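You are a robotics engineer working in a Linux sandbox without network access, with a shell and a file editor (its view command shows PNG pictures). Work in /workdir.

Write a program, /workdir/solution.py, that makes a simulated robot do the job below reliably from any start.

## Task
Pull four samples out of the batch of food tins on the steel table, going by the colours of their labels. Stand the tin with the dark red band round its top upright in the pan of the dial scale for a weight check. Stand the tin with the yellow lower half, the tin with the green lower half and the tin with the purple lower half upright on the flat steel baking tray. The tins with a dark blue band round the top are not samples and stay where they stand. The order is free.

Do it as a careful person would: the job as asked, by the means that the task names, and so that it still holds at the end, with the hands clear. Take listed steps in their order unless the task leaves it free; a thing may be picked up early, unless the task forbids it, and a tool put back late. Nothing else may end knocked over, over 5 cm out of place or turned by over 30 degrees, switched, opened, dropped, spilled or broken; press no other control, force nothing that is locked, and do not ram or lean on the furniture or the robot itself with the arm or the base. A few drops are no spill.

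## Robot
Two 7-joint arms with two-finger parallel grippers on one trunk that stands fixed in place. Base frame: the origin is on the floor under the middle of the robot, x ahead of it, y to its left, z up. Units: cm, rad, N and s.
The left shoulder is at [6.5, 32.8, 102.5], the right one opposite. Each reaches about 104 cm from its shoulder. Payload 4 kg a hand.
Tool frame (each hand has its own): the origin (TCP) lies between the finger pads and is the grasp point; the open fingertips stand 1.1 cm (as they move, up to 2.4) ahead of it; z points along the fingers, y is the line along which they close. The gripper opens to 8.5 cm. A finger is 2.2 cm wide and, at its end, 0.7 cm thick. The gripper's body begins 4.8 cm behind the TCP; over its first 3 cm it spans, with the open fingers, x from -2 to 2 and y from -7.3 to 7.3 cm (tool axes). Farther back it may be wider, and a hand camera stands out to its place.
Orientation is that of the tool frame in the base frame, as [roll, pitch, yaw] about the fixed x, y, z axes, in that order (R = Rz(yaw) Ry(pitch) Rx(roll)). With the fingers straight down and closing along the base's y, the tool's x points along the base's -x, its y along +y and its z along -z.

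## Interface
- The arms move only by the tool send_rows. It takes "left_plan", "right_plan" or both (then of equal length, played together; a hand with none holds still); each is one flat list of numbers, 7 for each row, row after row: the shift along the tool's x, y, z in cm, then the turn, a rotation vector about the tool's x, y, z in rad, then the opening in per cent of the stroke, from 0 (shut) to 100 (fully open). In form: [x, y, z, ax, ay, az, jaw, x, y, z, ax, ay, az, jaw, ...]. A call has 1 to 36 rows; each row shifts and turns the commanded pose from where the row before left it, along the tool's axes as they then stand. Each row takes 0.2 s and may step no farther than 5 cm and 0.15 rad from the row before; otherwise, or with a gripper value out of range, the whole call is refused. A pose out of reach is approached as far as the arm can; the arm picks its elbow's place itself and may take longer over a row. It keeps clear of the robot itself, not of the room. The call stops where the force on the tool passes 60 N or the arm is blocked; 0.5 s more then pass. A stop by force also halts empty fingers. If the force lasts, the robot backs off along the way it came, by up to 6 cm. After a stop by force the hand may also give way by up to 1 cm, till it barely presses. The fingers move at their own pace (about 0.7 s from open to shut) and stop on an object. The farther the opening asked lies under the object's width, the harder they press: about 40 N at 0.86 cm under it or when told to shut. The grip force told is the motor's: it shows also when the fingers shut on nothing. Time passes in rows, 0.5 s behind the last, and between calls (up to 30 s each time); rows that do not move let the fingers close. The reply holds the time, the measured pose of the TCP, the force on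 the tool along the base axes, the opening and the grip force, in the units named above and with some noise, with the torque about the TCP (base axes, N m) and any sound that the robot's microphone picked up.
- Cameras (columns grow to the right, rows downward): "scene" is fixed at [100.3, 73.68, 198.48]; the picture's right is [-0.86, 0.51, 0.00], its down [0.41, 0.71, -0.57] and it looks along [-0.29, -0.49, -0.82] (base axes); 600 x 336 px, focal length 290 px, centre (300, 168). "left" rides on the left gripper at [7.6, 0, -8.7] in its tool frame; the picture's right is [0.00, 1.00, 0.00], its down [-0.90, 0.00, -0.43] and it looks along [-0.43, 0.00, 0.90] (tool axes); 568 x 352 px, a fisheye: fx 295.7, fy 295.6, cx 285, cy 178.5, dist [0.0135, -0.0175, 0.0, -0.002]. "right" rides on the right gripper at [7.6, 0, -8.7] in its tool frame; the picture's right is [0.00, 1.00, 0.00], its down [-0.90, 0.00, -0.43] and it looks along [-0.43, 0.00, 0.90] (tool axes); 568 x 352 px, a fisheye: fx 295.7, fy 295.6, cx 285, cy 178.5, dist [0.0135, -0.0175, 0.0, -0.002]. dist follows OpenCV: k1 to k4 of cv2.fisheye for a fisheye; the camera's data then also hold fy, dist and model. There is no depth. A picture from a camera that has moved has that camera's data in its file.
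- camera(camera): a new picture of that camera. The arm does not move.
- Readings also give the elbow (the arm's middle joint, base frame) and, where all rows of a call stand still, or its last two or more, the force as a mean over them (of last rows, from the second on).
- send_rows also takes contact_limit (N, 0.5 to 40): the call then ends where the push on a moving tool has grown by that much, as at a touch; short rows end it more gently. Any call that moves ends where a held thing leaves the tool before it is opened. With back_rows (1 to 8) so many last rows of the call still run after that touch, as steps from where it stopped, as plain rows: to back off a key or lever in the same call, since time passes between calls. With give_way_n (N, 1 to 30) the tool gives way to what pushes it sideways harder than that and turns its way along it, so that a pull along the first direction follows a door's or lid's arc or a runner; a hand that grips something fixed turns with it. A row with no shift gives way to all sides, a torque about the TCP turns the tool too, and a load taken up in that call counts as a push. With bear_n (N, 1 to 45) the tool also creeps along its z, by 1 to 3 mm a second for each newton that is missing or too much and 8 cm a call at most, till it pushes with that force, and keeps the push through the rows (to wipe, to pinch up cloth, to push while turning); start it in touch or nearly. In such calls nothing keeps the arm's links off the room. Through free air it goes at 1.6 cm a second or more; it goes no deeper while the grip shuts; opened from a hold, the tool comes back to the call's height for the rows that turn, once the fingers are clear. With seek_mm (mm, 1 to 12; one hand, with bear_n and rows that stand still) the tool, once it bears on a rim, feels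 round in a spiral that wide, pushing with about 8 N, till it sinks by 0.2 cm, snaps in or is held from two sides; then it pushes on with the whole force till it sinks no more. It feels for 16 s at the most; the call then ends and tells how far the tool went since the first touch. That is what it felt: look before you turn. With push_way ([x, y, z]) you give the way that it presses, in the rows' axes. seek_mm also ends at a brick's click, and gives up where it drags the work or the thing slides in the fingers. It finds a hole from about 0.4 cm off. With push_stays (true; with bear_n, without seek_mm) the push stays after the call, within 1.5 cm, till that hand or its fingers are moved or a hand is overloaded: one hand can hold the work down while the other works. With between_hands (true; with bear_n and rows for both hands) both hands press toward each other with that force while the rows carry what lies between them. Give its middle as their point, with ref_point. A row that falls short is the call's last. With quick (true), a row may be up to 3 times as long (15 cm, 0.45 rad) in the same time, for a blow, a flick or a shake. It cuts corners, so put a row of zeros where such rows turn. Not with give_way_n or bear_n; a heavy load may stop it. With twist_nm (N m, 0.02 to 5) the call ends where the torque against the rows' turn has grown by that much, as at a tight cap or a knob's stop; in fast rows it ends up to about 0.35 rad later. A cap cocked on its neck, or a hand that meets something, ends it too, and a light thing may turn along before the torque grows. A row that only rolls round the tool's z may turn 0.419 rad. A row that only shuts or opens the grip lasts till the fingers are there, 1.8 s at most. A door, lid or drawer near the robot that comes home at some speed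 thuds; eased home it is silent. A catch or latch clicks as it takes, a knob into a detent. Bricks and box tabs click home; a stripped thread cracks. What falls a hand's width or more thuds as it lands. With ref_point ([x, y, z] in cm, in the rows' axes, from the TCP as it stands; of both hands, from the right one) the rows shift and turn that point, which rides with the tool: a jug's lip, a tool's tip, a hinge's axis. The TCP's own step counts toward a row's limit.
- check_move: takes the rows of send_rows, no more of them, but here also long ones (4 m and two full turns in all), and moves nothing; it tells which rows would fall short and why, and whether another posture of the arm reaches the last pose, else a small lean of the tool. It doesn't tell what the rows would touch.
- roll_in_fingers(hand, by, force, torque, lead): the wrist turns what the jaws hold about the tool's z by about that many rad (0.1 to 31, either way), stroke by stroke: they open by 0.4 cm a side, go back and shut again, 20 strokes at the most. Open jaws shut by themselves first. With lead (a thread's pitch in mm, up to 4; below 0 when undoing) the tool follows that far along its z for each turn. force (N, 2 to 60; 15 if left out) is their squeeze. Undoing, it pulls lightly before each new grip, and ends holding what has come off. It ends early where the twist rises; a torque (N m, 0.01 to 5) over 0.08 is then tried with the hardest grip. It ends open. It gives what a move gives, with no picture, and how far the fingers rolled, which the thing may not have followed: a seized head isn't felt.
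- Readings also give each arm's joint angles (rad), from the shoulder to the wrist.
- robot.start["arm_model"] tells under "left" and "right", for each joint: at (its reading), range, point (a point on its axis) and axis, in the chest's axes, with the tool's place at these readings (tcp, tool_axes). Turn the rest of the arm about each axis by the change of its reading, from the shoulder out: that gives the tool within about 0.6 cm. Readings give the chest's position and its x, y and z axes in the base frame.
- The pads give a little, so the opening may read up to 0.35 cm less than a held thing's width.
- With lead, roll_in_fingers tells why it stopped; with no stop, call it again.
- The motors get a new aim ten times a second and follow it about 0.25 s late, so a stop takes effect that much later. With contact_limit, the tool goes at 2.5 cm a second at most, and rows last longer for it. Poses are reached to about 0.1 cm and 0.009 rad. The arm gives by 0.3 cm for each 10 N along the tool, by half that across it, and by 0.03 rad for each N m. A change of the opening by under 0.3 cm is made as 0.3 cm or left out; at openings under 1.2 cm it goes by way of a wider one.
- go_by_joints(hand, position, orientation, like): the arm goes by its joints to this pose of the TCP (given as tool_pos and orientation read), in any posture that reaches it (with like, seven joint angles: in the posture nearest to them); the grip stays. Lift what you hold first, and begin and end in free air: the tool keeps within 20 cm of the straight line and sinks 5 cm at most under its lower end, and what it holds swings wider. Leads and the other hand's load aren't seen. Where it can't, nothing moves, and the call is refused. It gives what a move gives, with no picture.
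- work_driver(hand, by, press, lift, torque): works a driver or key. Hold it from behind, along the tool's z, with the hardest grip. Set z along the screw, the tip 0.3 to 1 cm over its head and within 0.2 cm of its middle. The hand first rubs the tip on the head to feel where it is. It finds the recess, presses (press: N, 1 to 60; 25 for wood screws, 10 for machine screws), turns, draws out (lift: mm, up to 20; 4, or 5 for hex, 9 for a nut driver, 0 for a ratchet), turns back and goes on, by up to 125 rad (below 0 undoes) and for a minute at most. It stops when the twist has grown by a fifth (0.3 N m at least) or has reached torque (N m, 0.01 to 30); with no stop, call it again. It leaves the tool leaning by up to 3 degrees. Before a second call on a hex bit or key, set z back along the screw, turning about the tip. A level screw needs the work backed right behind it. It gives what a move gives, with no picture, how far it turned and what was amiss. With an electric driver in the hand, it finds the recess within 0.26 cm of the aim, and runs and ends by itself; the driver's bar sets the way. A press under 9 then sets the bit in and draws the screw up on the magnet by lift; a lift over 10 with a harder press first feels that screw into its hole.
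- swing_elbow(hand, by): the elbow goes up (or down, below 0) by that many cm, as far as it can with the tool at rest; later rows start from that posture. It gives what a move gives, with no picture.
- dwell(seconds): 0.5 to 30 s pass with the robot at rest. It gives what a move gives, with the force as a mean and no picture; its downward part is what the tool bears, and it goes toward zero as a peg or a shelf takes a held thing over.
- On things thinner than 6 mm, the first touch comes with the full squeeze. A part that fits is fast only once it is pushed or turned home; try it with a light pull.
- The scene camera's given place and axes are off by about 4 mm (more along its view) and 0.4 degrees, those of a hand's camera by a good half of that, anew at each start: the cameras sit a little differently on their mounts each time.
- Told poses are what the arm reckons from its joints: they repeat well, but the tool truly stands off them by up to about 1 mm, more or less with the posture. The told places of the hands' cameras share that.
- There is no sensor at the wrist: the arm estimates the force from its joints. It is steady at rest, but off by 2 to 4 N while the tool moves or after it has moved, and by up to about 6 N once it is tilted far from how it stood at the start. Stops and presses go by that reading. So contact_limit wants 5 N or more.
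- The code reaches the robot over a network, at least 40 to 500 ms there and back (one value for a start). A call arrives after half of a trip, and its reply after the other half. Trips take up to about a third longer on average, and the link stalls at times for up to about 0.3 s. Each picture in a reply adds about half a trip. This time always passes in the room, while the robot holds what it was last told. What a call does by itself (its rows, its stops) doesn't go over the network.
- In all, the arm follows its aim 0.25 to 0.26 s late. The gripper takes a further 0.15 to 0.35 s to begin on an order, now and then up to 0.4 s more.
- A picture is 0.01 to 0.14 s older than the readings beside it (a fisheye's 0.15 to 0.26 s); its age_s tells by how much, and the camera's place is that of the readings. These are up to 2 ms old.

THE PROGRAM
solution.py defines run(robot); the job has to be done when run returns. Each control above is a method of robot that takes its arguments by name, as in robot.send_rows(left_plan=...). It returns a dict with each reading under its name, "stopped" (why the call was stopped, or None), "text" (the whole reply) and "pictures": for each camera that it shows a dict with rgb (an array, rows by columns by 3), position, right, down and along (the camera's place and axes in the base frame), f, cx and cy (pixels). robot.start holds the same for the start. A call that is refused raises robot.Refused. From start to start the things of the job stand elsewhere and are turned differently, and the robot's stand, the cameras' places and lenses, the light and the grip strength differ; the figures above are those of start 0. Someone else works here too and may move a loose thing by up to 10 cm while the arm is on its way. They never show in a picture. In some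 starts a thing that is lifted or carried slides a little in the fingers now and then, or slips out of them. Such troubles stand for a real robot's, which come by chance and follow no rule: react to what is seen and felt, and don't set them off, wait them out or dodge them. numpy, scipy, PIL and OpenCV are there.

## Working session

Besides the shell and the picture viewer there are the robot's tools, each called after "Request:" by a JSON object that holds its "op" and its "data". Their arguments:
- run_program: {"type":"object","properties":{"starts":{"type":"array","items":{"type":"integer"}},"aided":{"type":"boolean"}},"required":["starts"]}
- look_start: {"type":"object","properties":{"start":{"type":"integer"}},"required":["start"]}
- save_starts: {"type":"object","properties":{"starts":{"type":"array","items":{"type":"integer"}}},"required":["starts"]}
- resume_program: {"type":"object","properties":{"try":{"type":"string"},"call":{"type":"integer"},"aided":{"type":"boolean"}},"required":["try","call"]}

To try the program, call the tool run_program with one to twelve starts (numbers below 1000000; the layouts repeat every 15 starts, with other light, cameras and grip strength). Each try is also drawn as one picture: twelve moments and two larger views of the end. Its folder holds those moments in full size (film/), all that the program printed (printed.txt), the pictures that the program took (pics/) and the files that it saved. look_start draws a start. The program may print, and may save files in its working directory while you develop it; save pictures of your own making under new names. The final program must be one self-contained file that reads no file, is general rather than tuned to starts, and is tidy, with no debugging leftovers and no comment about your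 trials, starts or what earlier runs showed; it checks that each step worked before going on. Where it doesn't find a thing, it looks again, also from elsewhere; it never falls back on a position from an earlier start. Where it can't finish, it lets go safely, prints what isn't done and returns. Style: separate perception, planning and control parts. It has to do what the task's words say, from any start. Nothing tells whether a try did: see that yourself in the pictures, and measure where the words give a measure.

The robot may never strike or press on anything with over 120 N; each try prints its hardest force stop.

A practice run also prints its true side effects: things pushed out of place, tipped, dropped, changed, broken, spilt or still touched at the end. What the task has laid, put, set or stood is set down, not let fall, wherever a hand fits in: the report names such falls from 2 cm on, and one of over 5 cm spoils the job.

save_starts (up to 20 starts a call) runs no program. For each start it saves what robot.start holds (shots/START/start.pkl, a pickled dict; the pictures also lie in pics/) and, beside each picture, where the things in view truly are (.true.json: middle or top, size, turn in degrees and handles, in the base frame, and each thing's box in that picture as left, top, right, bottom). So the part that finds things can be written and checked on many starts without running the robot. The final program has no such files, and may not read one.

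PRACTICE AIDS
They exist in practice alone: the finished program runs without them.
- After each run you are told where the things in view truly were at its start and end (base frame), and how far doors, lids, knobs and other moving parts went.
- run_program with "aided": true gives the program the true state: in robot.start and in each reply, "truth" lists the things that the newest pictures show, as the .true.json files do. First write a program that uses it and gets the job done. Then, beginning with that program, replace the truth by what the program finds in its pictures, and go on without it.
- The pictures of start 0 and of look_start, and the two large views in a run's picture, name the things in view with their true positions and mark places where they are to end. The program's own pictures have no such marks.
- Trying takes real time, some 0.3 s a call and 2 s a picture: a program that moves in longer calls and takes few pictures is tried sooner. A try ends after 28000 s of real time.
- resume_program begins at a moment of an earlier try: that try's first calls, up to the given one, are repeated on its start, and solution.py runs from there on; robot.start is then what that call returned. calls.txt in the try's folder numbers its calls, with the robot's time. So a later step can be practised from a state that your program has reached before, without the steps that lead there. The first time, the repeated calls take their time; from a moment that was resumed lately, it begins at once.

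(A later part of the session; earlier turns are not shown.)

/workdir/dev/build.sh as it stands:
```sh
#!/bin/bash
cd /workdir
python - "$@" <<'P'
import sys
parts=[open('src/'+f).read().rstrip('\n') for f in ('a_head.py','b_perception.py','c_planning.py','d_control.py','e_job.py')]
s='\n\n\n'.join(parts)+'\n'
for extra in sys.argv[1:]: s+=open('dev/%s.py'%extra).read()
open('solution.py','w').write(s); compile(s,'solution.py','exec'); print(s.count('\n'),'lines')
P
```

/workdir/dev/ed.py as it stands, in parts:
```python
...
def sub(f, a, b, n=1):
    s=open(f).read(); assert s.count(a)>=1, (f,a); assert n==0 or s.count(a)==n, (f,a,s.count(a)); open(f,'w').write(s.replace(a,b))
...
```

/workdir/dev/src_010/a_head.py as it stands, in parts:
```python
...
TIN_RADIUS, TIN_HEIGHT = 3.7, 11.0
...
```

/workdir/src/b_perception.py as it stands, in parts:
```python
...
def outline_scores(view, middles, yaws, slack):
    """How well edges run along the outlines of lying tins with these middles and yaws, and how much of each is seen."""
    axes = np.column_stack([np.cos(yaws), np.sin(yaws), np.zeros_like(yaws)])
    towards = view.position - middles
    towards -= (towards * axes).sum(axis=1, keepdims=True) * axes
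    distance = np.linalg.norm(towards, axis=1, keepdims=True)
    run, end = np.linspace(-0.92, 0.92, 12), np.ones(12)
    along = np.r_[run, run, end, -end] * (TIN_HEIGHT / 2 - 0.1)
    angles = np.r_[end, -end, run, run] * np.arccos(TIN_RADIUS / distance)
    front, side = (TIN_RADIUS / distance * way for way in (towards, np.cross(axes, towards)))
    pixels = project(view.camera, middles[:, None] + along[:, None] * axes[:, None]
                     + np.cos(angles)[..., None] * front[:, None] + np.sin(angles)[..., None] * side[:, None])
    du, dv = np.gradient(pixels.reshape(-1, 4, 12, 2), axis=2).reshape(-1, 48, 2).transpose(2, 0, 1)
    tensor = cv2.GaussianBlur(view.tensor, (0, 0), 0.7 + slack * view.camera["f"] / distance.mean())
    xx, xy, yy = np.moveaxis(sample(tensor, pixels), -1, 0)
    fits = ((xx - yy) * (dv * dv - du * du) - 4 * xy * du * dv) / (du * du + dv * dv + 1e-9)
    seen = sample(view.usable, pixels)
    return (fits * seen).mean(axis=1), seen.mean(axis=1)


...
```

```bash
cd /workdir; sed -n 900,1281p solution.py; cat dev/hook.py; cat dev/summ.sh; cat dev/ed.py
```

```text
    def __init__(self, rig, side):
        self.rig, self.robot, self.side = rig, rig.robot, side
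        self.shoulder = np.add(rig.reading["arm_model"][side]["point"][1], rig.reading["chest position"])
        self.home = home_pose(self.shoulder)
        self.jaw = OPEN
        self.open_hand_pictures, self.camera_error = [], np.zeros(3)

    @property
    def pose(self):
        return tool_pose(self.rig.reading, self.side)

    @property
    def width(self):
        return self.rig.reading[self.side + "_width"]

    @property
    def holds_tin(self):
        return self.jaw == SHUT and abs(self.width - 2 * TIN_RADIUS) < 0.7

    @property
    def balls(self):
        return arm_balls(self.shoulder, np.array(self.rig.reading[self.side + "_elbow"]), self.pose)

    def _plan(self, poses):
        rows = [(*(start.axes.T @ (end.at - start.at)), *turn_between(start, end), self.jaw)
                for start, end in zip(poses, poses[1:])]
        return {self.side + "_plan": [float(value) for row in rows for value in row]}

    def _send(self, poses, **guards):
        """Plays the steps between these poses; gives why they were stopped, if they were."""
        for first in range(0, len(poses) - 1, MOST_ROWS):
            self.rig.reading = self.robot.send_rows(**self._plan(poses[first:first + MOST_ROWS + 1]), **guards)
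            if self.rig.reading["stopped"]:
                return self.rig.reading["stopped"]
        return None

    def reaches(self, path):
        try:
            return "short" not in self.robot.check_move(**self._plan([self.pose] + path))["text"]
        except self.robot.Refused:
            return False

    def move(self, path, step=4.0, slack=1.5):
        """Goes along the path, easing in and out of each leg, and comes to rest within the slack of its end."""
        poses = [self.pose]
        for end in path:
            count = step_count(poses[-1], end, step, 0.13)
            if step_count(poses[-1], end, 0.3, 0.03) > 1:
                speeds = np.r_[1 / 3, 2 / 3, np.ones(count - 1), 2 / 3, 1 / 3]
                poses += between(poses[-1], end, np.cumsum(speeds) / speeds.sum())
        stopped = len(poses) > 1 and self._send(poses + poses[-1:])
        if self.jaw == SHUT and not self.holds_tin:
            raise Trouble("the tin has slipped out of the fingers")
        if stopped or np.linalg.norm(self.pose.at - path[-1].at) > slack:
            raise Trouble(f"the {self.side} hand didn't get where it was going ({stopped or 'out of reach'})")

    def feel_to(self, end, step, limit):
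        """Creeps to a pose; tells whether it touched something on the way."""
        shares = np.linspace(0, 1, step_count(self.pose, end, step, 0.05) + 1)
        return bool(self._send(between(self.pose, end, shares), contact_limit=limit))

    def set_jaw(self, jaw):
        self.jaw = jaw
        self._send([self.pose, self.pose])

    def withdraw(self):
        """Draws the hand up and back to about home, as it is turned."""
        self.move([Pose(self.home.at, self.pose.axes)], slack=10.0)

    def unwind(self):
        """Takes an easy posture at home, far from the joints' ends."""
        goal = {"hand": self.side, "position": self.home.at.tolist(),
                "orientation": Rotation.from_matrix(self.home.axes).as_euler("xyz").tolist()}
        for posture in ({"like": EASY_POSTURE}, {}):
            try:
                self.rig.reading = self.robot.go_by_joints(**goal, **posture)
                return
            except self.robot.Refused:
                continue

    def travel(self, goal, space, then=()):
        """Takes the empty hand to the goal, if it has a clear way there from which the further poses are in reach."""
        for way in islice(free_ways(self.pose, goal, space), 3):
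            if self.reaches(way + list(then)):
                self.move(way)
                return True
        return False

    def go_home(self, space):
        if not self.travel(self.home, space):
            self.withdraw()
        self.unwind()

    def look(self, hiding_balls):
        """A view from the hand's camera, whose mount is calibrated on the open fingers."""
        picture = self.robot.camera(camera=self.side)["pictures"][self.side]
        if self.jaw == OPEN:
            self.open_hand_pictures.append(np.log(picture["rgb"].mean(axis=2, dtype=np.float32) + 20))
            self.camera_error = mount_error(picture, self.pose, self.width, np.mean(self.open_hand_pictures, axis=0))
        picture = dict(picture, position=picture["position"] + self.pose.axes @ self.camera_error)
        return View(picture, hiding_balls)


class Rig:
    """The robot with its latest readings. One arm works at a time, while the other waits at home."""

    def __init__(self, robot):
        self.robot, self.reading = robot, robot.start
        self.arms = {side: Arm(self, side) for side in SIDES}
        self.shoulders = {side: arm.shoulder for side, arm in self.arms.items()}
        self.working = None

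    def get_ready(self):
        for arm in self.arms.values():
            arm.withdraw()
            arm.unwind()

    def take(self, side, space):
        """The arm of that side, with the other one out of its way."""
        if self.working not in (None, self.arms[side]):
            self.park(space)
        self.working = self.arms[side]
        return self.working

    def park(self, space):
        if self.working:
            self.working.go_home(space)
        self.working = None

    def let_go(self):
        """Leaves the working hand empty and above the tins; what it holds is first lowered till it bears."""
        arm = self.working
        if arm and arm.holds_tin:
            arm.feel_to(arm.pose.raised(TABLE_Z + 4.0 - arm.pose.at[2]), step=0.3, limit=7)
        if arm:
            arm.set_jaw(OPEN)
            arm.move([arm.pose.raised(2.0).at_least(LOW + 1.0)], step=2.0, slack=3.0)

    def look(self, camera, at_load=False):
        """A new view, with the arms masked out, and also a tin that they hold unless that is what is looked at."""
        balls = [arm.balls for arm in self.arms.values()]
        balls += [np.append(arm.pose.at - drop * UP, TIN_RADIUS + 0.9) for arm in self.arms.values()
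                  if arm.holds_tin and not at_load for drop in (-1.0, 2.0, 5.0, 8.0)]
        if camera in self.arms:
            return self.arms[camera].look(np.vstack(balls))
        return View(self.robot.camera(camera=camera)["pictures"][camera], np.vstack(balls))


# ======================================================================================================================
# The job
# ======================================================================================================================

MOST_ROUNDS, MOST_TRIES_A_TIN = 24, 8
STEEP, OBLIQUE = 0.2, 0.65


class Survey:
    """One look over the table, from as many places as it takes to account for everything."""

    def __init__(self, rig, before):
        self.rig, self.before = rig, before
        self.views = [rig.look("scene")]
        self.scene = read_scene(self.views, before)

    def take(self, thorough):
        near, far = self.sides_by_distance(self.scene.focus)
        if thorough:
            self.look_at(self.batch, OBLIQUE, far)
            self.look_at_pan()
            self.look_at(self.batch, OBLIQUE, near)
        self.look_at(self.batch, STEEP, self.rig.working.side if self.rig.working else near)
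        if self.scene.tray:
            self.look_at(self.scene.tray.centre + 3.0 * UP, 0.45)
        if not thorough and not self.scene.sample_tin("red"):
            self.look_at_pan()
        self.search(near, far)
        return self.scene

    def search(self, *sides):
        """Looks from elsewhere at things that aren't made out, and all about while one is missing."""
        for index, (swing, side) in enumerate(product((0.0, -0.7, 0.7, -0.35, 0.35), sides)):
            scene = self.scene
            missing = not scene.goals_confirmed or not all(map(scene.sample_tin, GOALS))
            unclear = [goal.centre for goal in (scene.tray, scene.pan) if goal and not goal.confirmed]
            unclear += [tin.middle for tin in scene.tins if not tin.colour and tin.last_colour != "blue"]
            if unclear and index < (4 if missing else 2):
                self.look_at(unclear[index % len(unclear)], OBLIQUE, side, swing)
            elif missing:
                self.look_at(self.batch + 20.0 * heading(2.4 * index), OBLIQUE, side, swing)

    @property
    def batch(self):
        return np.append(self.scene.focus, TABLE_Z + TIN_HEIGHT / 2)

    def sides_by_distance(self, place):
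        return sorted(SIDES, key=lambda side: flat_distance(self.rig.shoulders[side], place))

    def look_at_pan(self):
        if self.scene.pan:
            self.look_at(self.scene.pan.centre, OBLIQUE)

    def look_at(self, target, slant, side=None, swing=0.0):
        side = side or self.sides_by_distance(target)[0]
        space = Space(self.scene, self.rig.shoulders, travelling=True)
        for pose in view_poses(self.rig.shoulders[side], target, slant, swing, space)[:5]:
            if self.rig.take(side, space).travel(pose, space):
                self.views.append(self.rig.look(side))
                known = Scene(self.scene.focus, self.before.tins, self.scene.tray, self.scene.pan)
                self.scene = read_scene(self.views, known)
                return


class Handling:
    """One tin's way from where it stands to where it is set down, each step checked before the next."""

    def __init__(self, rig, scene, transfer):
        self.rig, self.scene, self.transfer = rig, scene, transfer
        self.arm, self.tin = rig.arms[transfer.side], transfer.tin
        self.trail = []

    def space(self):
        return Space(self.scene, self.rig.shoulders, without=self.tin)

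    def pick_up(self):
        grip = self.corrected_grip()
        self.arm.move([grip.raised(HOVER - 1.5)])
        if self.arm.feel_to(grip, step=0.5, limit=8):
            raise Trouble("the hand touched something on its way down")
        self.arm.set_jaw(SHUT)
        if not self.arm.holds_tin:
            raise Trouble("the fingers didn't close on a tin")
        self.trail = [grip]

    def corrected_grip(self):
        """The grip, put right by a close look at the tin."""
        seen = refit(self.rig.look(self.arm.side), self.tin)
        grip = seen and regrip(self.transfer.grip, self.tin, seen)
        if not grip or self.space().hand_gap([grip]) < 0.2:
            raise Trouble(f"the {self.tin.colour} tin isn't where it was")
        self.tin.foot, self.tin.axis = seen.foot, seen.axis
        return grip

    def deliver(self):
        """Carries the tin over and sets it down. If that can't be done, it goes back to where it came from."""
        carry = self.transfer.carry
        try:
            self.follow([self.trail[0].at_least(carry[0].at[2])])
            if self.tin.standing and self.slide() > 1.5:
                raise Trouble("the tin has slid in the fingers")
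            self.follow(carry[1:-1])
            if self.transfer.to_goal:
                self.check_goal()
            self.put_down(carry[-1])
            self.tin.foot, self.tin.axis = carried(self.tin, self.trail[0], carry[-1])
        except Trouble:
            if self.arm.holds_tin:
                self.arm.move(self.trail[:0:-1] or [self.arm.pose], step=2.5)
                self.put_down(self.trail[0])
            else:
                self.tin.foot, self.tin.axis = np.append(self.arm.pose.at[:2], TABLE_Z), UP
            raise

    def follow(self, path):
        for pose in path:
            self.arm.move([pose], step=2.5)
            self.trail.append(pose)

    def slide(self):
        """How far the tin is seen to have slid down in the fingers; 0 if that isn't seen."""
        pose, height = self.arm.pose, self.transfer.hold.height
        foot_z = held_foot_z(self.rig.look(self.arm.side, at_load=True), pose, height)
        return 0.0 if foot_z is None else pose.at[2] - height - foot_z

    def check_goal(self):
        """Makes sure by a new look that the tray or the pan is still where the tin is to be set down."""
        goal = GOALS[self.tin.colour]
        find, known = (find_pan, self.scene.pan) if goal == "pan" else (find_tray, self.scene.tray)
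        seen = locate(find, [self.rig.look("scene"), self.rig.look(self.arm.side)], known, known.centre, 12.0)
        if flat_distance(seen.centre, known.centre) > 2.0:
            raise Trouble(f"the {goal} isn't where it was")

    def put_down(self, end):
        """Lowers the tin till it bears, which is early if it has slid in the fingers, and lets go."""
        for _ in range(5):
            touched = self.arm.feel_to(end.raised(-1.5), step=0.3, limit=7)
            if not self.arm.holds_tin:
                raise Trouble("the tin has slipped out of the fingers")
            if not touched:
                raise Trouble("there was nothing under the tin")
            early = self.arm.pose.at[2] - end.at[2]
            if early < (0.7 if self.tin.standing else 2.5) or early - self.slide() < 0.7:
                self.arm.set_jaw(OPEN)
                self.arm.move([end.raised(HOVER)], step=2.0)
                return
        raise Trouble("something is in the way under the tin")


class Job:
    """Looks over the table, moves one tin, and so on, till a look finds all samples in their places."""

    def __init__(self, robot):
        self.rig = Rig(robot)
        self.scene = Scene(aim_of(robot.start["pictures"]["scene"]))
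        self.set_down = set()
        self.tries, self.failed_grips = Counter(), []

    def travel_space(self):
        return Space(self.scene, self.rig.shoulders, travelling=True)

    def open_colours(self):
        """The samples that aren't seen to stand in their places, or that got there by falling."""
        tins = {colour: self.scene.sample_tin(colour) for colour in GOALS}
        return [colour for colour, tin in tins.items() if not (
            tin and tin.standing and colour in self.set_down and self.scene.place_of(tin) == GOALS[colour])]

    def work(self):
        """The first look is a thorough one, and so is the last before a sample is given up."""
        self.rig.get_ready()
        thorough = True
        for round_number in range(MOST_ROUNDS + 1):
            try:
                self.scene = Survey(self.rig, self.scene).take(thorough)
                transfer = round_number < MOST_ROUNDS and self.approach_next()
                if not transfer and (thorough or not self.open_colours()):
                    return
                thorough = not transfer
                if transfer:
                    self.move_tin(transfer)
                else:
                    self.failed_grips.clear()
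            except Trouble as trouble:
                print(f"Looking again: {trouble}.")
                self.rig.let_go()

    def approach_next(self):
        """Takes a hand over the sample that is easiest to move, fallen ones first, and gives its transfer, if any."""
        scene, space = self.scene, self.travel_space()
        colours = [colour for colour in self.open_colours() if self.tries[colour] < MOST_TRIES_A_TIN]
        tins = [tin for tin in map(scene.sample_tin, colours) if tin and scene.goals_confirmed]
        fallen = [tin for tin in tins if not tin.standing]
        for group, to_goal in product(filter(None, (fallen, tins)), (True, True, False)):
            untried = (transfer for transfer in transfers(scene, group, self.rig.shoulders, to_goal)
                       if all(step_count(transfer.grip, grip, 1.5, 0.2) > 1 for grip in self.failed_grips))
            for transfer in islice(untried, 20):
                path = [transfer.grip.raised(HOVER), transfer.grip, *transfer.carry]
                if self.rig.take(transfer.side, space).travel(check_pose(transfer.grip), space, then=path):
                    return transfer
            self.rig.park(space)
        return None

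    def move_tin(self, transfer):
        handling, colour = Handling(self.rig, self.scene, transfer), transfer.tin.colour
        self.tries[colour] += 1
        try:
            handling.pick_up()
        except Trouble:
            self.failed_grips.append(transfer.grip)
            raise
        self.set_down.discard(colour)
        handling.deliver()
        if transfer.to_goal:
            self.set_down.add(colour)

    def finish(self):
        """Leaves the hands empty and clear, and tells what isn't done."""
        try:
            self.rig.let_go()
            self.rig.park(self.travel_space())
        except (Trouble, self.rig.robot.Refused) as trouble:
            print(f"Not parked: {trouble}.")
        for colour in self.open_colours():
            print(f"Not done: the {colour} tin isn't known to stand in the {GOALS[colour]}.")


def run(robot):
    """Does the job. Whatever ends it early, no tin is left in a hand."""
    job = Job(robot)
    try:
        job.work()
    except Exception as error:
        print(f"Giving up: {error!r}")
    job.finish()


# ---- development hook ----
import pickle as _pickle, time as _time, traceback as _tb, builtins as _b
_LOG, _PICS = [], []
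def _f(v): return np.round(np.asarray(v, float), 1).tolist()
def _say(*a): _LOG.append(' '.join(str(x) for x in a))
def print(*a): _say('PRINT', *a); _b.print(*a)
class _Robot:
    def __init__(s, r): s._r, s.start, s.Refused, s.last = r, r.start, r.Refused, r.start; s.n = 0
    def __getattr__(s, name):
        def call(**kw):
            s.n += 1
            try: r = getattr(s._r, name)(**kw)
            except s.Refused as e: _say('  REFUSED', name, e); raise
            if name == 'camera':
                _PICS.append(dict(n=s.n, tag=[f.name for f in _tb.extract_stack()[:-1] if f.name != 'look'][-1], pictures=r['pictures'], truth=r.get('truth'), reading={k: v for k, v in s.last.items() if k not in ('pictures', 'truth', 'text')}))
                _say('  #%d pic%d' % (s.n, len(_PICS) - 1), kw['camera'], _PICS[-1]['tag'])
            elif name == 'check_move':
                if 'short' in r['text']: _say('  #%d check' % s.n, r['text'][:200])
            else:
                s.last = r; h = kw.get('hand') or ('left' if 'left_plan' in kw else 'right')
                _say('  #%d' % s.n, name[:4], r['t'], h[0], _f(r[h + '_tool_pos']), 'F', _f(r[h + '_wrist_force']), 'w', r[h + '_width'], 'q', _f(r[h + '_joint angles']), 'e', _f(r[h + '_elbow']), (r['stopped'] or '')[:75], 'THUD' if 'thud' in r['text'] else '')
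            return r
        return call
def _wrap(name, show):
    f = globals()[name]
    def g(*a, **k):
        r = f(*a, **k); show(r, *a, **k); return r
    globals()[name] = g
_wrap('read_scene', lambda s, v, b: _say('   scene', len(v), 'pan', s.pan and (_f(s.pan.centre[:2]), '%.2f' % s.pan.confirmed), 'tray', s.tray and (_f(s.tray.centre[:2]), round(np.degrees(s.tray.yaw)), '%.2f' % s.tray.confirmed), ' '.join('%s%s%s/%.2f/%.1f' % ((t.colour or '?'+(t.last_colour or '??'))[:3], '' if t.standing else 'LYING%s' % _f(t.axis), _f(t.foot if t.foot[2]>91 else t.foot[:2]), t.score, max(t.votes.values(), default=0)) for t in s.tins)))
_wrap('held_foot_z', lambda r, v, p, h: _say('   slide', r and round(p.at[2] - h - r, 2)))
_wrap('fit_lid', lambda r, v, f, w: w > 1 and _say('   fit_lid', _f(f), np.round(r[0] - f, 2)[:2], '%.2f' % r[1]))
_wrap('refit', lambda r, v, t: t.standing or _say('   fit_lid lying', r and (np.round(r.middle - t.middle, 2)[:2], round(np.degrees(bearing(r.axis) - bearing(t.axis))), '%.2f' % r.score)))
_wrap('find_pan', lambda r, v, n, w: _say('     find_pan', len(v), w, _f(r[0].centre[:2]), '%.2f' % r[1]))
_wrap('find_tray', lambda r, v, n, w: _say('     find_tray', len(v), w, _f(r[0].centre[:2]), round(np.degrees(r[0].yaw)), '%.2f' % r[1]))
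_co = Job.move_tin
def _move_tin(s, t):
    _say('TRANSFER', t.tin.colour, t.side, t.to_goal, 'cost %.1f tilt %.0f' % (t.cost, np.degrees(t.hold.tilt)), _f(t.grip.at), [_f(p.at) for p in t.carry[1::3]]); return _co(s, t)
Job.move_tin = _move_tin
_run = run
def run(robot):
    t0 = _time.process_time(); r = _Robot(robot)
    try: _run(r)
    except Exception: print(_tb.format_exc())
    finally:
        _b.print('cpu %.0f pics %d t %s' % (_time.process_time() - t0, len(_PICS), r.last['t']))
        open('log.txt', 'w').write('\n'.join(_LOG)); _pickle.dump(_PICS, open('log.pkl', 'wb')); _LOG.clear(); _PICS.clear()
#!/bin/bash
for d in /workdir/runs/$1; do echo "== $(basename $d)"; grep -E "TRANSFER|PRINT|fit_lid|slide|REFUSED|check " $d/log.txt | sed -E 's/TRANSFER (...)[a-z]* (.)[a-z]* (True|False) cost ([0-9.]*) tilt ([0-9]*).*/| \1 \2 \3 c\4 t\5/; s/ True//; s/ *fit_lid \[[^]]*\] */fit/; s/ *slide /s/; s/PRINT Looking again: /!!/; s/ *#[0-9]* check .*/CHK/; s/\(stopped in row[^:]*: (.{25}).*/(\1)/' | tr '\n' ' ' | tr -s ' '; echo; done
B,C,D,E,A='src/b_perception.py','src/c_planning.py','src/d_control.py','src/e_job.py','src/a_head.py'
def sub(f, a, b, n=1):
    s=open(f).read(); assert s.count(a)>=1, (f,a); assert n==0 or s.count(a)==n, (f,a,s.count(a)); open(f,'w').write(s.replace(a,b))
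def cut(f, a, b, new):
    s=open(f).read(); i=s.index(a); j=s.index(b,i) if b else len(s); open(f,'w').write(s[:i]+new+s[j:])
```

```bash
cd /workdir; python - <<'P'
import sys; sys.path.insert(0,'dev')
from ed import *
sub(B,"""    run, end = np.linspace(-0.92, 0.92, 12), np.ones(12)
    along = np.r_[run, run, end, -end] * (TIN_HEIGHT / 2 - 0.1)
    angles = np.r_[end, -end, run, run] * np.arccos""","""    span, end = np.linspace(-0.92, 0.92, 12), np.ones(12)
    along = np.r_[span, span, end, -end] * (TIN_HEIGHT / 2 - 0.1)
    angles = np.r_[end, -end, span, span] * np.arccos""")
P
dev/build.sh hook
```

```text
1329 lines
```

Request:
{"op": "run_program", "data": {"starts": [205,206,207,208,209,210,211,212,213,214,215,216]}}

```text
start 205: the program ran to its end; ended at 269 s after 132 calls; force stops 0; side effects: none; picture: runs/014_start205/film.png
truly, at the start (base frame, cm): peach halves tin middle [58.7, 7.4, 95.5], turned -43.0 degrees; scale pan top [80.2, -14.8, 112.8], turned 135.0 degrees; sweetcorn tin middle [49.6, 14.4, 95.5], turned 106.0 degrees; baking tray top [78.2, 30.0, 90.4], turned 135.0 degrees; garden peas tin middle [42.9, 6.2, 95.5], turned -141.0 degrees; black cherries tin middle [54.3, -4.5, 95.5], turned 98.0 degrees; coconut milk tin middle [55.2, -24.0, 95.5], turned 135.0 degrees; coconut milk tin middle [46.0, -14.8, 95.5], turned 135.0 degrees; coconut milk tin middle [36.8, -5.7, 95.5], turned 135.0 degrees; dial scale cradle middle [80.2, -14.8, 112.0], slid to -0.0 (shut -0.2, open 1.6); scale pan middle [80.2, -14.8, 114.7], turned 135.0 degrees; dial scale middle [80.2, -11.8, 99.8], turned -180.0 degrees; dial scale needle middle [80.2, -3.5, 100.7], turned to -0.0 degrees (shut -60.0, open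 380.0)
truly, at the end (base frame, cm): peach halves tin middle [79.8, -14.7, 118.2], turned -67.0 degrees; scale pan top [80.2, -14.8, 112.7], turned 135.0 degrees; sweetcorn tin middle [78.9, 36.8, 95.9], turned 162.0 degrees; baking tray top [78.2, 30.0, 90.4], turned 135.0 degrees; garden peas tin middle [75.2, 24.7, 95.9], turned -113.0 degrees; black cherries tin middle [66.7, 33.2, 95.9], turned 151.0 degrees; coconut milk tin middle [55.2, -24.0, 95.5], turned 135.0 degrees; coconut milk tin middle [46.0, -14.8, 95.5], turned 135.0 degrees; first aid box door middle [61.5, -40.4, 159.8], turned to 0.0 degrees (shut 0.0, open 110.0); coconut milk tin middle [36.8, -5.7, 95.5], turned 135.0 degrees; fire blanket middle [49.6, -59.7, 162.6], slid to 0.0 (shut 0.0, open 20.0)
truly, parts that move: dial scale cradle slides from -2 (shut) to 16 (open) mm: -0 at the start, -0 to 1.4 on the way, 1.4 at the end; dial scale needle turns from -60 (shut) to 380 (open) degrees: -0 at the start, -0 to 33.4 on the way, 33.4 at the end; first aid box door turns from 0 (shut) to 110 (open) degrees: 0 at the start, 0 to 0 on the way, 0 at the end; fire blanket slides from 0 (shut) to 200 (open) mm: 0 at the start, 0 to 0 on the way, 0 at the end
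cpu 35 pics 35 t 268.9

start 206: the program ran to its end; ended at 329 s after 170 calls; force stops 0; side effects: none; picture: runs/014_start206/film.png
truly, at the start (base frame, cm): peach halves tin middle [66.3, 4.5, 95.5], turned -49.0 degrees; scale pan top [80.2, -14.8, 112.8], turned 135.0 degrees; sweetcorn tin middle [60.6, 15.3, 95.5], turned -159.0 degrees; baking tray top [79.2, 35.6, 90.4], turned 46.0 degrees; garden peas tin middle [43.3, 5.7, 95.5], turned -160.0 degrees; black cherries tin middle [55.5, -0.5, 95.5], turned -176.0 degrees; coconut milk tin middle [55.2, -24.0, 95.5], turned 135.0 degrees; coconut milk tin middle [46.0, -14.8, 95.5], turned 135.0 degrees; coconut milk tin middle [36.8, -5.7, 95.5], turned 135.0 degrees
truly, at the end (base frame, cm): peach halves tin middle [80.1, -14.7, 118.2], turned -67.0 degrees; scale pan top [80.2, -14.8, 112.7], turned 135.0 degrees; sweetcorn tin middle [79.7, 28.2, 95.9], turned -144.0 degrees; baking tray top [79.2, 35.6, 90.4], turned 46.0 degrees; garden peas tin middle [67.9, 31.7, 95.9], turned -105.0 degrees; black cherries tin middle [76.0, 40.2, 95.9], turned -136.0 degrees; coconut milk tin middle [55.2, -24.0, 95.5], turned 135.0 degrees; coconut milk tin middle [46.0, -14.8, 95.5], turned 135.0 degrees; first aid box door middle [61.5, -40.4, 159.8], turned to 0.0 degrees (shut 0.0, open 110.0); coconut milk tin middle [36.8, -5.7, 95.5], turned 135.0 degrees; fire blanket middle [49.6, -59.7, 162.6], slid to 0.0 (shut 0.0, open 20.0)
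truly, parts that move: first aid box door turns from 0 (shut) to 110 (open) degrees: 0 at the start, 0 to 0 on the way, 0 at the end; fire blanket slides from 0 (shut) to 200 (open) mm: 0 at the start, 0 to 0 on the way, 0 at the end; dial scale cradle slides from -2 (shut) to 16 (open) mm: -0 at the start, -0 to 1.4 on the way, 1.4 at the end; dial scale needle turns from -60 (shut) to 380 (open) degrees: -0 at the start, -0 to 33.4 on the way, 33.4 at the end
Looking again: the green tin isn't where it was.
cpu 55 pics 44 t 328.6

start 207: the program ran to its end; ended at 415 s after 198 calls; force stops 0; side effects: none; picture: runs/014_start207/film.png
truly, at the start (base frame, cm): peach halves tin middle [64.7, -0.6, 95.5], turned -125.0 degrees; scale pan top [80.2, -21.9, 112.8], turned 135.0 degrees; sweetcorn tin middle [52.7, 9.7, 95.5], turned -71.0 degrees; baking tray top [78.2, 22.9, 90.4], turned 135.0 degrees; garden peas tin middle [44.3, -4.3, 95.5], turned 79.0 degrees; black cherries tin middle [56.6, -12.7, 95.5], turned 52.0 degrees; coconut milk tin middle [55.2, -31.1, 95.5], turned 135.0 degrees; coconut milk tin middle [46.0, -21.9, 95.5], turned 135.0 degrees; coconut milk tin middle [36.8, -12.7, 95.5], turned 135.0 degrees; dial scale cradle middle [80.2, -21.9, 112.0], slid to -0.0 (shut -0.2, open 1.6); scale pan middle [80.2, -21.9, 114.7], turned 135.0 degrees; dial scale middle [80.2, -18.9, 99.8], turned -180.0 degrees; dial scale needle middle [80.2, -10.5, 100.7], turned to -0.0 degrees (shut -60.0, open 380.0)
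truly, at the end (base frame, cm): peach halves tin middle [80.3, -21.6, 118.2], turned -144.0 degrees; scale pan top [80.2, -21.9, 112.7], turned 135.0 degrees; sweetcorn tin middle [78.6, 29.8, 95.9], turned -47.0 degrees; baking tray top [78.2, 22.9, 90.4], turned 135.0 degrees; garden peas tin middle [75.0, 17.7, 95.9], turned 126.0 degrees; black cherries tin middle [66.5, 26.2, 95.9], turned 88.0 degrees; coconut milk tin middle [46.0, -21.9, 95.5], turned 135.0 degrees; coconut milk tin middle [55.2, -31.1, 95.5], turned 135.0 degrees; coconut milk tin middle [36.8, -12.7, 95.5], turned 135.0 degrees
truly, parts that move: dial scale cradle slides from -2 (shut) to 16 (open) mm: -0 at the start, -0 to 1.4 on the way, 1.4 at the end; dial scale needle turns from -60 (shut) to 380 (open) degrees: -0 at the start, -0 to 33.3 on the way, 33.3 at the end; first aid box door turns from 0 (shut) to 110 (open) degrees: 0 at the start, 0 to 0 on the way, 0 at the end
Looking again: the tin has slipped out of the fingers.
Looking again: the tin has slipped out of the fingers.
cpu 58 pics 49 t 415.0

start 208: the program ran to its end; ended at 263 s after 131 calls; force stops 0; side effects: none; picture: runs/014_start208/film.png
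truly, at the start (base frame, cm): peach halves tin middle [63.4, 6.6, 95.5], turned 99.0 degrees; scale pan top [80.2, -14.8, 112.8], turned 135.0 degrees; sweetcorn tin middle [53.7, 15.8, 95.5], turned -48.0 degrees; baking tray top [78.2, 30.0, 90.4], turned 135.0 degrees; garden peas tin middle [43.5, 4.9, 95.5], turned 66.0 degrees; black cherries tin middle [50.6, -2.7, 95.5], turned 44.0 degrees; coconut milk tin middle [55.2, -24.0, 95.5], turned 135.0 degrees; coconut milk tin middle [46.0, -14.8, 95.5], turned 135.0 degrees; coconut milk tin middle [36.8, -5.7, 95.5], turned 135.0 degrees
truly, at the end (base frame, cm): peach halves tin middle [80.2, -14.7, 118.2], turned 77.0 degrees; scale pan top [80.2, -14.8, 112.7], turned 135.0 degrees; sweetcorn tin middle [78.7, 36.8, 95.9], turned -25.0 degrees; baking tray top [78.2, 30.0, 90.4], turned 135.0 degrees; garden peas tin middle [75.2, 24.8, 95.9], turned 111.0 degrees; black cherries tin middle [66.7, 33.3, 95.9], turned 84.0 degrees; coconut milk tin middle [55.2, -24.0, 95.5], turned 135.0 degrees; coconut milk tin middle [46.0, -14.8, 95.5], turned 135.0 degrees; first aid box door middle [61.5, -40.4, 159.8], turned to 0.0 degrees (shut 0.0, open 110.0); coconut milk tin middle [36.8, -5.7, 95.5], turned 135.0 degrees; fire blanket middle [49.6, -59.7, 162.6], slid to 0.0 (shut 0.0, open 20.0)
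truly, parts that move: first aid box door turns from 0 (shut) to 110 (open) degrees: 0 at the start, 0 to 0 on the way, 0 at the end; fire blanket slides from 0 (shut) to 200 (open) mm: 0 at the start, 0 to 0 on the way, 0 at the end; dial scale cradle slides from -2 (shut) to 16 (open) mm: -0 at the start, -0 to 1.4 on the way, 1.4 at the end; dial scale needle turns from -60 (shut) to 380 (open) degrees: -0 at the start, -0 to 33.3 on the way, 33.3 at the end
cpu 35 pics 35 t 263.3

start 209: the program ran to its end; ended at 283 s after 152 calls; force stops 0; side effects: none; picture: runs/014_start209/film.png
truly, at the start (base frame, cm): peach halves tin middle [71.8, 8.7, 95.5], turned -102.0 degrees; scale pan top [83.7, -11.3, 112.8], turned 135.0 degrees; sweetcorn tin middle [61.0, 21.9, 95.5], turned -117.0 degrees; baking tray top [81.8, 33.5, 90.4], turned 135.0 degrees; garden peas tin middle [51.3, 6.2, 95.5], turned -37.0 degrees; black cherries tin middle [58.1, -4.8, 95.5], turned -81.0 degrees; coconut milk tin middle [58.7, -20.5, 95.5], turned 135.0 degrees; coconut milk tin middle [49.5, -11.3, 95.5], turned 135.0 degrees; coconut milk tin middle [40.3, -2.1, 95.5], turned 135.0 degrees; dial scale cradle middle [83.7, -11.3, 112.0], slid to -0.0 (shut -0.2, open 1.6); scale pan middle [83.7, -11.3, 114.7], turned 135.0 degrees; dial scale middle [83.7, -8.3, 99.8], turned -180.0 degrees
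truly, at the end (base frame, cm): peach halves tin middle [83.7, -11.4, 118.2], turned -104.0 degrees; scale pan top [83.7, -11.3, 112.7], turned 135.0 degrees; sweetcorn tin middle [82.3, 40.5, 95.9], turned -99.0 degrees; baking tray top [81.8, 33.5, 90.4], turned 135.0 degrees; garden peas tin middle [78.8, 28.5, 95.9], turned -22.0 degrees; black cherries tin middle [70.2, 37.1, 95.9], turned -87.0 degrees; first aid box door middle [65.1, -36.9, 159.8], turned to 0.0 degrees (shut 0.0, open 110.0); coconut milk tin middle [58.7, -20.5, 95.5], turned 135.0 degrees; coconut milk tin middle [49.5, -11.3, 95.5], turned 135.0 degrees; fire blanket middle [53.2, -56.1, 162.6], slid to 0.0 (shut 0.0, open 20.0)
truly, parts that move: dial scale cradle slides from -2 (shut) to 16 (open) mm: -0 at the start, -0 to 1.4 on the way, 1.4 at the end; first aid box door turns from 0 (shut) to 110 (open) degrees: 0 at the start, 0 to 0 on the way, 0 at the end; fire blanket slides from 0 (shut) to 200 (open) mm: 0 at the start, 0 to 0 on the way, 0 at the end; dial scale needle turns from -60 (shut) to 380 (open) degrees: -0 at the start, -0 to 33.4 on the way, 33.4 at the end
Looking again: the green tin isn't where it was.
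cpu 44 pics 40 t 282.5

start 210: the program ran to its end; ended at 422 s after 186 calls; force stops 0; side effects: none; picture: runs/014_start210/film.png
truly, at the start (base frame, cm): peach halves tin middle [71.2, 10.7, 95.5], turned -114.0 degrees; scale pan top [83.7, -11.3, 112.8], turned 135.0 degrees; sweetcorn tin middle [60.8, 18.8, 95.5], turned -40.0 degrees; baking tray top [87.6, 42.5, 90.4], turned 47.0 degrees; garden peas tin middle [43.9, 8.6, 95.5], turned 60.0 degrees; black cherries tin middle [57.9, -5.0, 95.5], turned -4.0 degrees; coconut milk tin middle [58.7, -20.5, 95.5], turned 135.0 degrees; coconut milk tin middle [49.5, -11.3, 95.5], turned 135.0 degrees; coconut milk tin middle [40.3, -2.1, 95.5], turned 135.0 degrees
truly, at the end (base frame, cm): peach halves tin middle [84.1, -11.0, 118.2], turned -136.0 degrees; scale pan top [83.7, -11.3, 112.7], turned 135.0 degrees; sweetcorn tin middle [88.7, 35.3, 95.9], turned -24.0 degrees; baking tray top [87.6, 42.5, 90.4], turned 47.0 degrees; garden peas tin middle [84.7, 47.0, 95.9], turned 133.0 degrees; black cherries tin middle [76.5, 38.2, 95.9], turned -5.0 degrees; first aid box door middle [65.1, -36.9, 159.8], turned to 0.0 degrees (shut 0.0, open 110.0); coconut milk tin middle [58.7, -20.5, 95.5], turned 135.0 degrees; coconut milk tin middle [49.5, -11.3, 95.5], turned 135.0 degrees; fire blanket middle [53.2, -56.1, 162.6], slid to 0.0 (shut 0.0, open 20.0)
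truly, parts that move: first aid box door turns from 0 (shut) to 110 (open) degrees: 0 at the start, 0 to 0 on the way, 0 at the end; fire blanket slides from 0 (shut) to 200 (open) mm: 0 at the start, 0 to 0 on the way, 0 at the end; dial scale needle turns from -60 (shut) to 380 (open) degrees: -0 at the start, -0 to 33.3 on the way, 33.3 at the end; dial scale cradle slides from -2 (shut) to 16 (open) mm: -0 at the start, -0 to 1.4 on the way, 1.4 at the end
Looking again: the tin has slipped out of the fingers.
Looking again: the tin has slipped out of the fingers.
cpu 50 pics 48 t 421.5

start 211: the program ran to its end; ended at 298 s after 152 calls; force stops 0; side effects: none; picture: runs/014_start211/film.png
truly, at the start (base frame, cm): peach halves tin middle [65.6, 3.5, 95.5], turned -137.0 degrees; scale pan top [80.2, -14.8, 112.8], turned 135.0 degrees; sweetcorn tin middle [62.1, 14.3, 95.5], turned -129.0 degrees; baking tray top [78.2, 30.0, 90.4], turned 135.0 degrees; garden peas tin middle [46.1, 9.3, 95.5], turned -94.0 degrees; black cherries tin middle [52.6, -3.4, 95.5], turned -55.0 degrees; coconut milk tin middle [55.2, -24.0, 95.5], turned 135.0 degrees; coconut milk tin middle [46.0, -14.8, 95.5], turned 135.0 degrees; coconut milk tin middle [36.8, -5.7, 95.5], turned 135.0 degrees; dial scale cradle middle [80.2, -14.8, 112.0], slid to -0.0 (shut -0.2, open 1.6); scale pan middle [80.2, -14.8, 114.7], turned 135.0 degrees; dial scale middle [80.2, -11.8, 99.8], turned -180.0 degrees; dial scale needle middle [80.2, -3.5, 100.7], turned to -0.0 degrees (shut -60.0, open 380.0)
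truly, at the end (base frame, cm): peach halves tin middle [80.0, -14.8, 118.2], turned -156.0 degrees; scale pan top [80.2, -14.8, 112.7], turned 135.0 degrees; sweetcorn tin middle [79.1, 37.0, 95.9], turned -85.0 degrees; baking tray top [78.2, 30.0, 90.4], turned 135.0 degrees; garden peas tin middle [75.3, 24.9, 95.9], turned -70.0 degrees; black cherries tin middle [67.0, 33.4, 95.9], turned -16.0 degrees; coconut milk tin middle [55.2, -24.0, 95.5], turned 135.0 degrees; coconut milk tin middle [46.0, -14.8, 95.5], turned 135.0 degrees; first aid box door middle [61.5, -40.4, 159.8], turned to 0.0 degrees (shut 0.0, open 110.0); coconut milk tin middle [36.8, -5.7, 95.5], turned 135.0 degrees; fire blanket middle [49.6, -59.7, 162.6], slid to 0.0 (shut 0.0, open 20.0)
truly, parts that move: dial scale cradle slides from -2 (shut) to 16 (open) mm: -0 at the start, -0 to 1.4 on the way, 1.4 at the end; dial scale needle turns from -60 (shut) to 380 (open) degrees: -0 at the start, -0 to 33.4 on the way, 33.4 at the end; first aid box door turns from 0 (shut) to 110 (open) degrees: 0 at the start, 0 to 0 on the way, 0 at the end; fire blanket slides from 0 (shut) to 200 (open) mm: 0 at the start, 0 to 0 on the way, 0 at the end
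Looking again: the yellow tin isn't where it was.
cpu 42 pics 40 t 298.1

start 212: the program ran to its end; ended at 250 s after 131 calls; force stops 0; side effects: none; picture: runs/014_start212/film.png
truly, at the start (base frame, cm): peach halves tin middle [63.1, -6.3, 95.5], turned 108.0 degrees; scale pan top [80.2, -21.9, 112.8], turned 135.0 degrees; sweetcorn tin middle [56.4, 6.6, 95.5], turned -140.0 degrees; baking tray top [78.2, 22.9, 90.4], turned 135.0 degrees; garden peas tin middle [45.2, 2.8, 95.5], turned -58.0 degrees; black cherries tin middle [52.3, -13.6, 95.5], turned 44.0 degrees; coconut milk tin middle [55.2, -31.1, 95.5], turned 135.0 degrees; coconut milk tin middle [46.0, -21.9, 95.5], turned 135.0 degrees; coconut milk tin middle [36.8, -12.7, 95.5], turned 135.0 degrees; dial scale cradle middle [80.2, -21.9, 112.0], slid to -0.0 (shut -0.2, open 1.6); scale pan middle [80.2, -21.9, 114.7], turned 135.0 degrees; dial scale middle [80.2, -18.9, 99.8], turned -180.0 degrees; dial scale needle middle [80.2, -10.5, 100.7], turned to -0.0 degrees (shut -60.0, open 380.0)
truly, at the end (base frame, cm): peach halves tin middle [80.2, -21.7, 118.2], turned 91.0 degrees; scale pan top [80.2, -21.9, 112.7], turned 135.0 degrees; sweetcorn tin middle [78.7, 29.6, 95.9], turned -130.0 degrees; baking tray top [78.2, 22.9, 90.4], turned 135.0 degrees; garden peas tin middle [75.3, 17.7, 95.9], turned -18.0 degrees; black cherries tin middle [66.7, 26.1, 95.9], turned 113.0 degrees; coconut milk tin middle [46.0, -21.9, 95.5], turned 135.0 degrees; coconut milk tin middle [55.2, -31.1, 95.5], turned 135.0 degrees; coconut milk tin middle [36.8, -12.7, 95.5], turned 135.0 degrees; first aid box door middle [61.5, -47.5, 159.8], turned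 to 0.0 degrees (shut 0.0, open 110.0)
truly, parts that move: dial scale cradle slides from -2 (shut) to 16 (open) mm: -0 at the start, -0 to 1.4 on the way, 1.4 at the end; dial scale needle turns from -60 (shut) to 380 (open) degrees: -0 at the start, -0 to 33.4 on the way, 33.4 at the end; first aid box door turns from 0 (shut) to 110 (open) degrees: 0 at the start, 0 to 0 on the way, 0 at the end
cpu 37 pics 35 t 250.3

start 213: the program ran to its end; ended at 325 s after 162 calls; force stops 0; side effects: none; picture: runs/014_start213/film.png
truly, at the start (base frame, cm): peach halves tin middle [64.3, -5.9, 95.5], turned -62.0 degrees; scale pan top [80.2, -21.9, 112.8], turned 135.0 degrees; sweetcorn tin middle [51.3, 8.7, 95.5], turned 96.0 degrees; baking tray top [77.7, 25.8, 90.4], turned 49.0 degrees; garden peas tin middle [48.1, -2.8, 95.5], turned 46.0 degrees; black cherries tin middle [56.8, -13.8, 95.5], turned -62.0 degrees; coconut milk tin middle [55.2, -31.1, 95.5], turned 135.0 degrees; coconut milk tin middle [46.0, -21.9, 95.5], turned 135.0 degrees; coconut milk tin middle [36.8, -12.7, 95.5], turned 135.0 degrees; dial scale cradle middle [80.2, -21.9, 112.0], slid to -0.0 (shut -0.2, open 1.6); scale pan middle [80.2, -21.9, 114.7], turned 135.0 degrees; dial scale middle [80.2, -18.9, 99.8], turned -180.0 degrees; dial scale needle middle [80.2, -10.5, 100.7], turned to -0.0 degrees (shut -60.0, open 380.0)
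truly, at the end (base frame, cm): peach halves tin middle [80.4, -21.7, 118.2], turned -78.0 degrees; scale pan top [80.2, -21.9, 112.7], turned 135.0 degrees; sweetcorn tin middle [78.4, 18.4, 95.9], turned 127.0 degrees; baking tray top [77.7, 25.8, 90.4], turned 49.0 degrees; garden peas tin middle [74.1, 30.3, 95.9], turned 84.0 degrees; black cherries tin middle [66.2, 21.4, 95.9], turned -43.0 degrees; coconut milk tin middle [46.0, -21.9, 95.5], turned 135.0 degrees; coconut milk tin middle [55.2, -31.1, 95.5], turned 135.0 degrees; coconut milk tin middle [36.8, -12.7, 95.5], turned 135.0 degrees
truly, parts that move: dial scale cradle slides from -2 (shut) to 16 (open) mm: -0 at the start, -0 to 1.4 on the way, 1.4 at the end; dial scale needle turns from -60 (shut) to 380 (open) degrees: -0 at the start, -0 to 33.4 on the way, 33.4 at the end; first aid box door turns from 0 (shut) to 110 (open) degrees: 0 at the start, 0 to 0 on the way, 0 at the end
Looking again: the tin has slipped out of the fingers.
cpu 44 pics 42 t 325.2

start 214: the program ran to its end; ended at 341 s after 185 calls; force stops 0; side effects: none; picture: runs/014_start214/film.png
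truly, at the start (base frame, cm): peach halves tin middle [64.3, 1.3, 95.5], turned -96.0 degrees; scale pan top [80.2, -14.8, 112.8], turned 135.0 degrees; sweetcorn tin middle [59.8, 15.6, 95.5], turned 29.0 degrees; baking tray top [78.2, 30.0, 90.4], turned 135.0 degrees; garden peas tin middle [44.5, 2.3, 95.5], turned 158.0 degrees; black cherries tin middle [54.4, -8.4, 95.5], turned 83.0 degrees; coconut milk tin middle [55.2, -24.0, 95.5], turned 135.0 degrees; coconut milk tin middle [46.0, -14.8, 95.5], turned 135.0 degrees; coconut milk tin middle [36.8, -5.7, 95.5], turned 135.0 degrees
truly, at the end (base frame, cm): peach halves tin middle [80.1, -15.0, 118.2], turned -98.0 degrees; scale pan top [80.2, -14.8, 112.7], turned 135.0 degrees; sweetcorn tin middle [78.6, 36.4, 95.9], turned 50.0 degrees; baking tray top [78.2, 30.0, 90.4], turned 135.0 degrees; garden peas tin middle [75.4, 24.4, 95.9], turned -140.0 degrees; black cherries tin middle [66.8, 32.9, 95.9], turned 79.0 degrees; coconut milk tin middle [55.2, -24.0, 95.5], turned 135.0 degrees; coconut milk tin middle [46.0, -14.8, 95.5], turned 135.0 degrees; first aid box door middle [61.5, -40.4, 159.8], turned to 0.0 degrees (shut 0.0, open 110.0); coconut milk tin middle [36.8, -5.7, 95.5], turned 135.0 degrees; fire blanket middle [49.6, -59.7, 162.6], slid to 0.0 (shut 0.0, open 20.0)
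truly, parts that move: first aid box door turns from 0 (shut) to 110 (open) degrees: 0 at the start, 0 to 0 on the way, 0 at the end; fire blanket slides from 0 (shut) to 200 (open) mm: 0 at the start, 0 to 0 on the way, 0 at the end; dial scale cradle slides from -2 (shut) to 16 (open) mm: -0 at the start, -0 to 1.4 on the way, 1.4 at the end; dial scale needle turns from -60 (shut) to 380 (open) degrees: -0 at the start, -0 to 33.4 on the way, 33.4 at the end
cpu 53 pics 45 t 340.5

start 215: the program ran to its end; ended at 357 s after 179 calls; force stops 0; side effects: none; picture: runs/014_start215/film.png
truly, at the start (base frame, cm): peach halves tin middle [65.1, 5.9, 95.5], turned -104.0 degrees; scale pan top [80.2, -14.8, 112.8], turned 135.0 degrees; sweetcorn tin middle [56.6, 16.3, 95.5], turned -160.0 degrees; baking tray top [78.2, 30.0, 90.4], turned 135.0 degrees; garden peas tin middle [47.9, 7.1, 95.5], turned 13.0 degrees; black cherries tin middle [56.1, -2.1, 95.5], turned -71.0 degrees; coconut milk tin middle [55.2, -24.0, 95.5], turned 135.0 degrees; coconut milk tin middle [46.0, -14.8, 95.5], turned 135.0 degrees; coconut milk tin middle [36.8, -5.7, 95.5], turned 135.0 degrees
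truly, at the end (base frame, cm): peach halves tin middle [79.8, -14.9, 118.2], turned -124.0 degrees; scale pan top [80.2, -14.8, 112.7], turned 135.0 degrees; sweetcorn tin middle [78.8, 36.6, 95.9], turned -170.0 degrees; baking tray top [78.2, 30.0, 90.4], turned 135.0 degrees; garden peas tin middle [66.7, 33.0, 95.9], turned -18.0 degrees; black cherries tin middle [75.4, 24.5, 95.9], turned -43.0 degrees; coconut milk tin middle [55.2, -24.0, 95.5], turned 135.0 degrees; coconut milk tin middle [46.0, -14.8, 95.5], turned 135.0 degrees; coconut milk tin middle [36.8, -5.7, 95.5], turned 135.0 degrees; fire blanket middle [49.6, -59.7, 162.6], slid to 0.0 (shut 0.0, open 20.0)
truly, parts that move: fire blanket slides from 0 (shut) to 200 (open) mm: 0 at the start, 0 to 0 on the way, 0 at the end; dial scale cradle slides from -2 (shut) to 16 (open) mm: -0 at the start, -0 to 1.4 on the way, 1.4 at the end; first aid box door turns from 0 (shut) to 110 (open) degrees: 0 at the start, 0 to 0 on the way, 0 at the end; dial scale needle turns from -60 (shut) to 380 (open) degrees: -0 at the start, -0 to 33.3 on the way, 33.3 at the end
Looking again: the green tin isn't where it was.
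cpu 48 pics 44 t 356.6

start 216: the program ran to its end; ended at 269 s after 144 calls; force stops 0; side effects: none; picture: runs/014_start216/film.png
truly, at the start (base frame, cm): peach halves tin middle [65.5, 10.0, 95.5], turned -149.0 degrees; scale pan top [80.2, -7.8, 112.8], turned 135.0 degrees; sweetcorn tin middle [58.3, 18.5, 95.5], turned -26.0 degrees; baking tray top [78.2, 37.0, 90.4], turned 135.0 degrees; garden peas tin middle [41.6, 12.5, 95.5], turned -67.0 degrees; black cherries tin middle [53.7, 2.8, 95.5], turned -109.0 degrees; coconut milk tin middle [55.2, -17.0, 95.5], turned 135.0 degrees; coconut milk tin middle [46.0, -7.8, 95.5], turned 135.0 degrees; coconut milk tin middle [36.8, 1.4, 95.5], turned 135.0 degrees
truly, at the end (base frame, cm): peach halves tin middle [80.2, -7.9, 118.2], turned -152.0 degrees; scale pan top [80.2, -7.8, 112.7], turned 135.0 degrees; sweetcorn tin middle [78.3, 44.0, 95.9], turned -1.0 degrees; baking tray top [78.2, 37.0, 90.4], turned 135.0 degrees; garden peas tin middle [74.6, 32.0, 95.9], turned -22.0 degrees; black cherries tin middle [66.5, 40.5, 95.9], turned -69.0 degrees; fire blanket middle [49.6, -52.6, 162.6], slid to 0.0 (shut 0.0, open 20.0); coconut milk tin middle [55.2, -17.0, 95.5], turned 135.0 degrees; coconut milk tin middle [46.0, -7.8, 95.5], turned 135.0 degrees
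truly, parts that move: fire blanket slides from 0 (shut) to 200 (open) mm: 0 at the start, 0 to 0 on the way, 0 at the end; dial scale cradle slides from -2 (shut) to 16 (open) mm: -0 at the start, -0 to 1.4 on the way, 1.4 at the end; first aid box door turns from 0 (shut) to 110 (open) degrees: 0 at the start, 0 to 0 on the way, 0 at the end; dial scale needle turns from -60 (shut) to 380 (open) degrees: -0 at the start, -0 to 33.4 on the way, 33.4 at the end
cpu 39 pics 37 t 269.0
```

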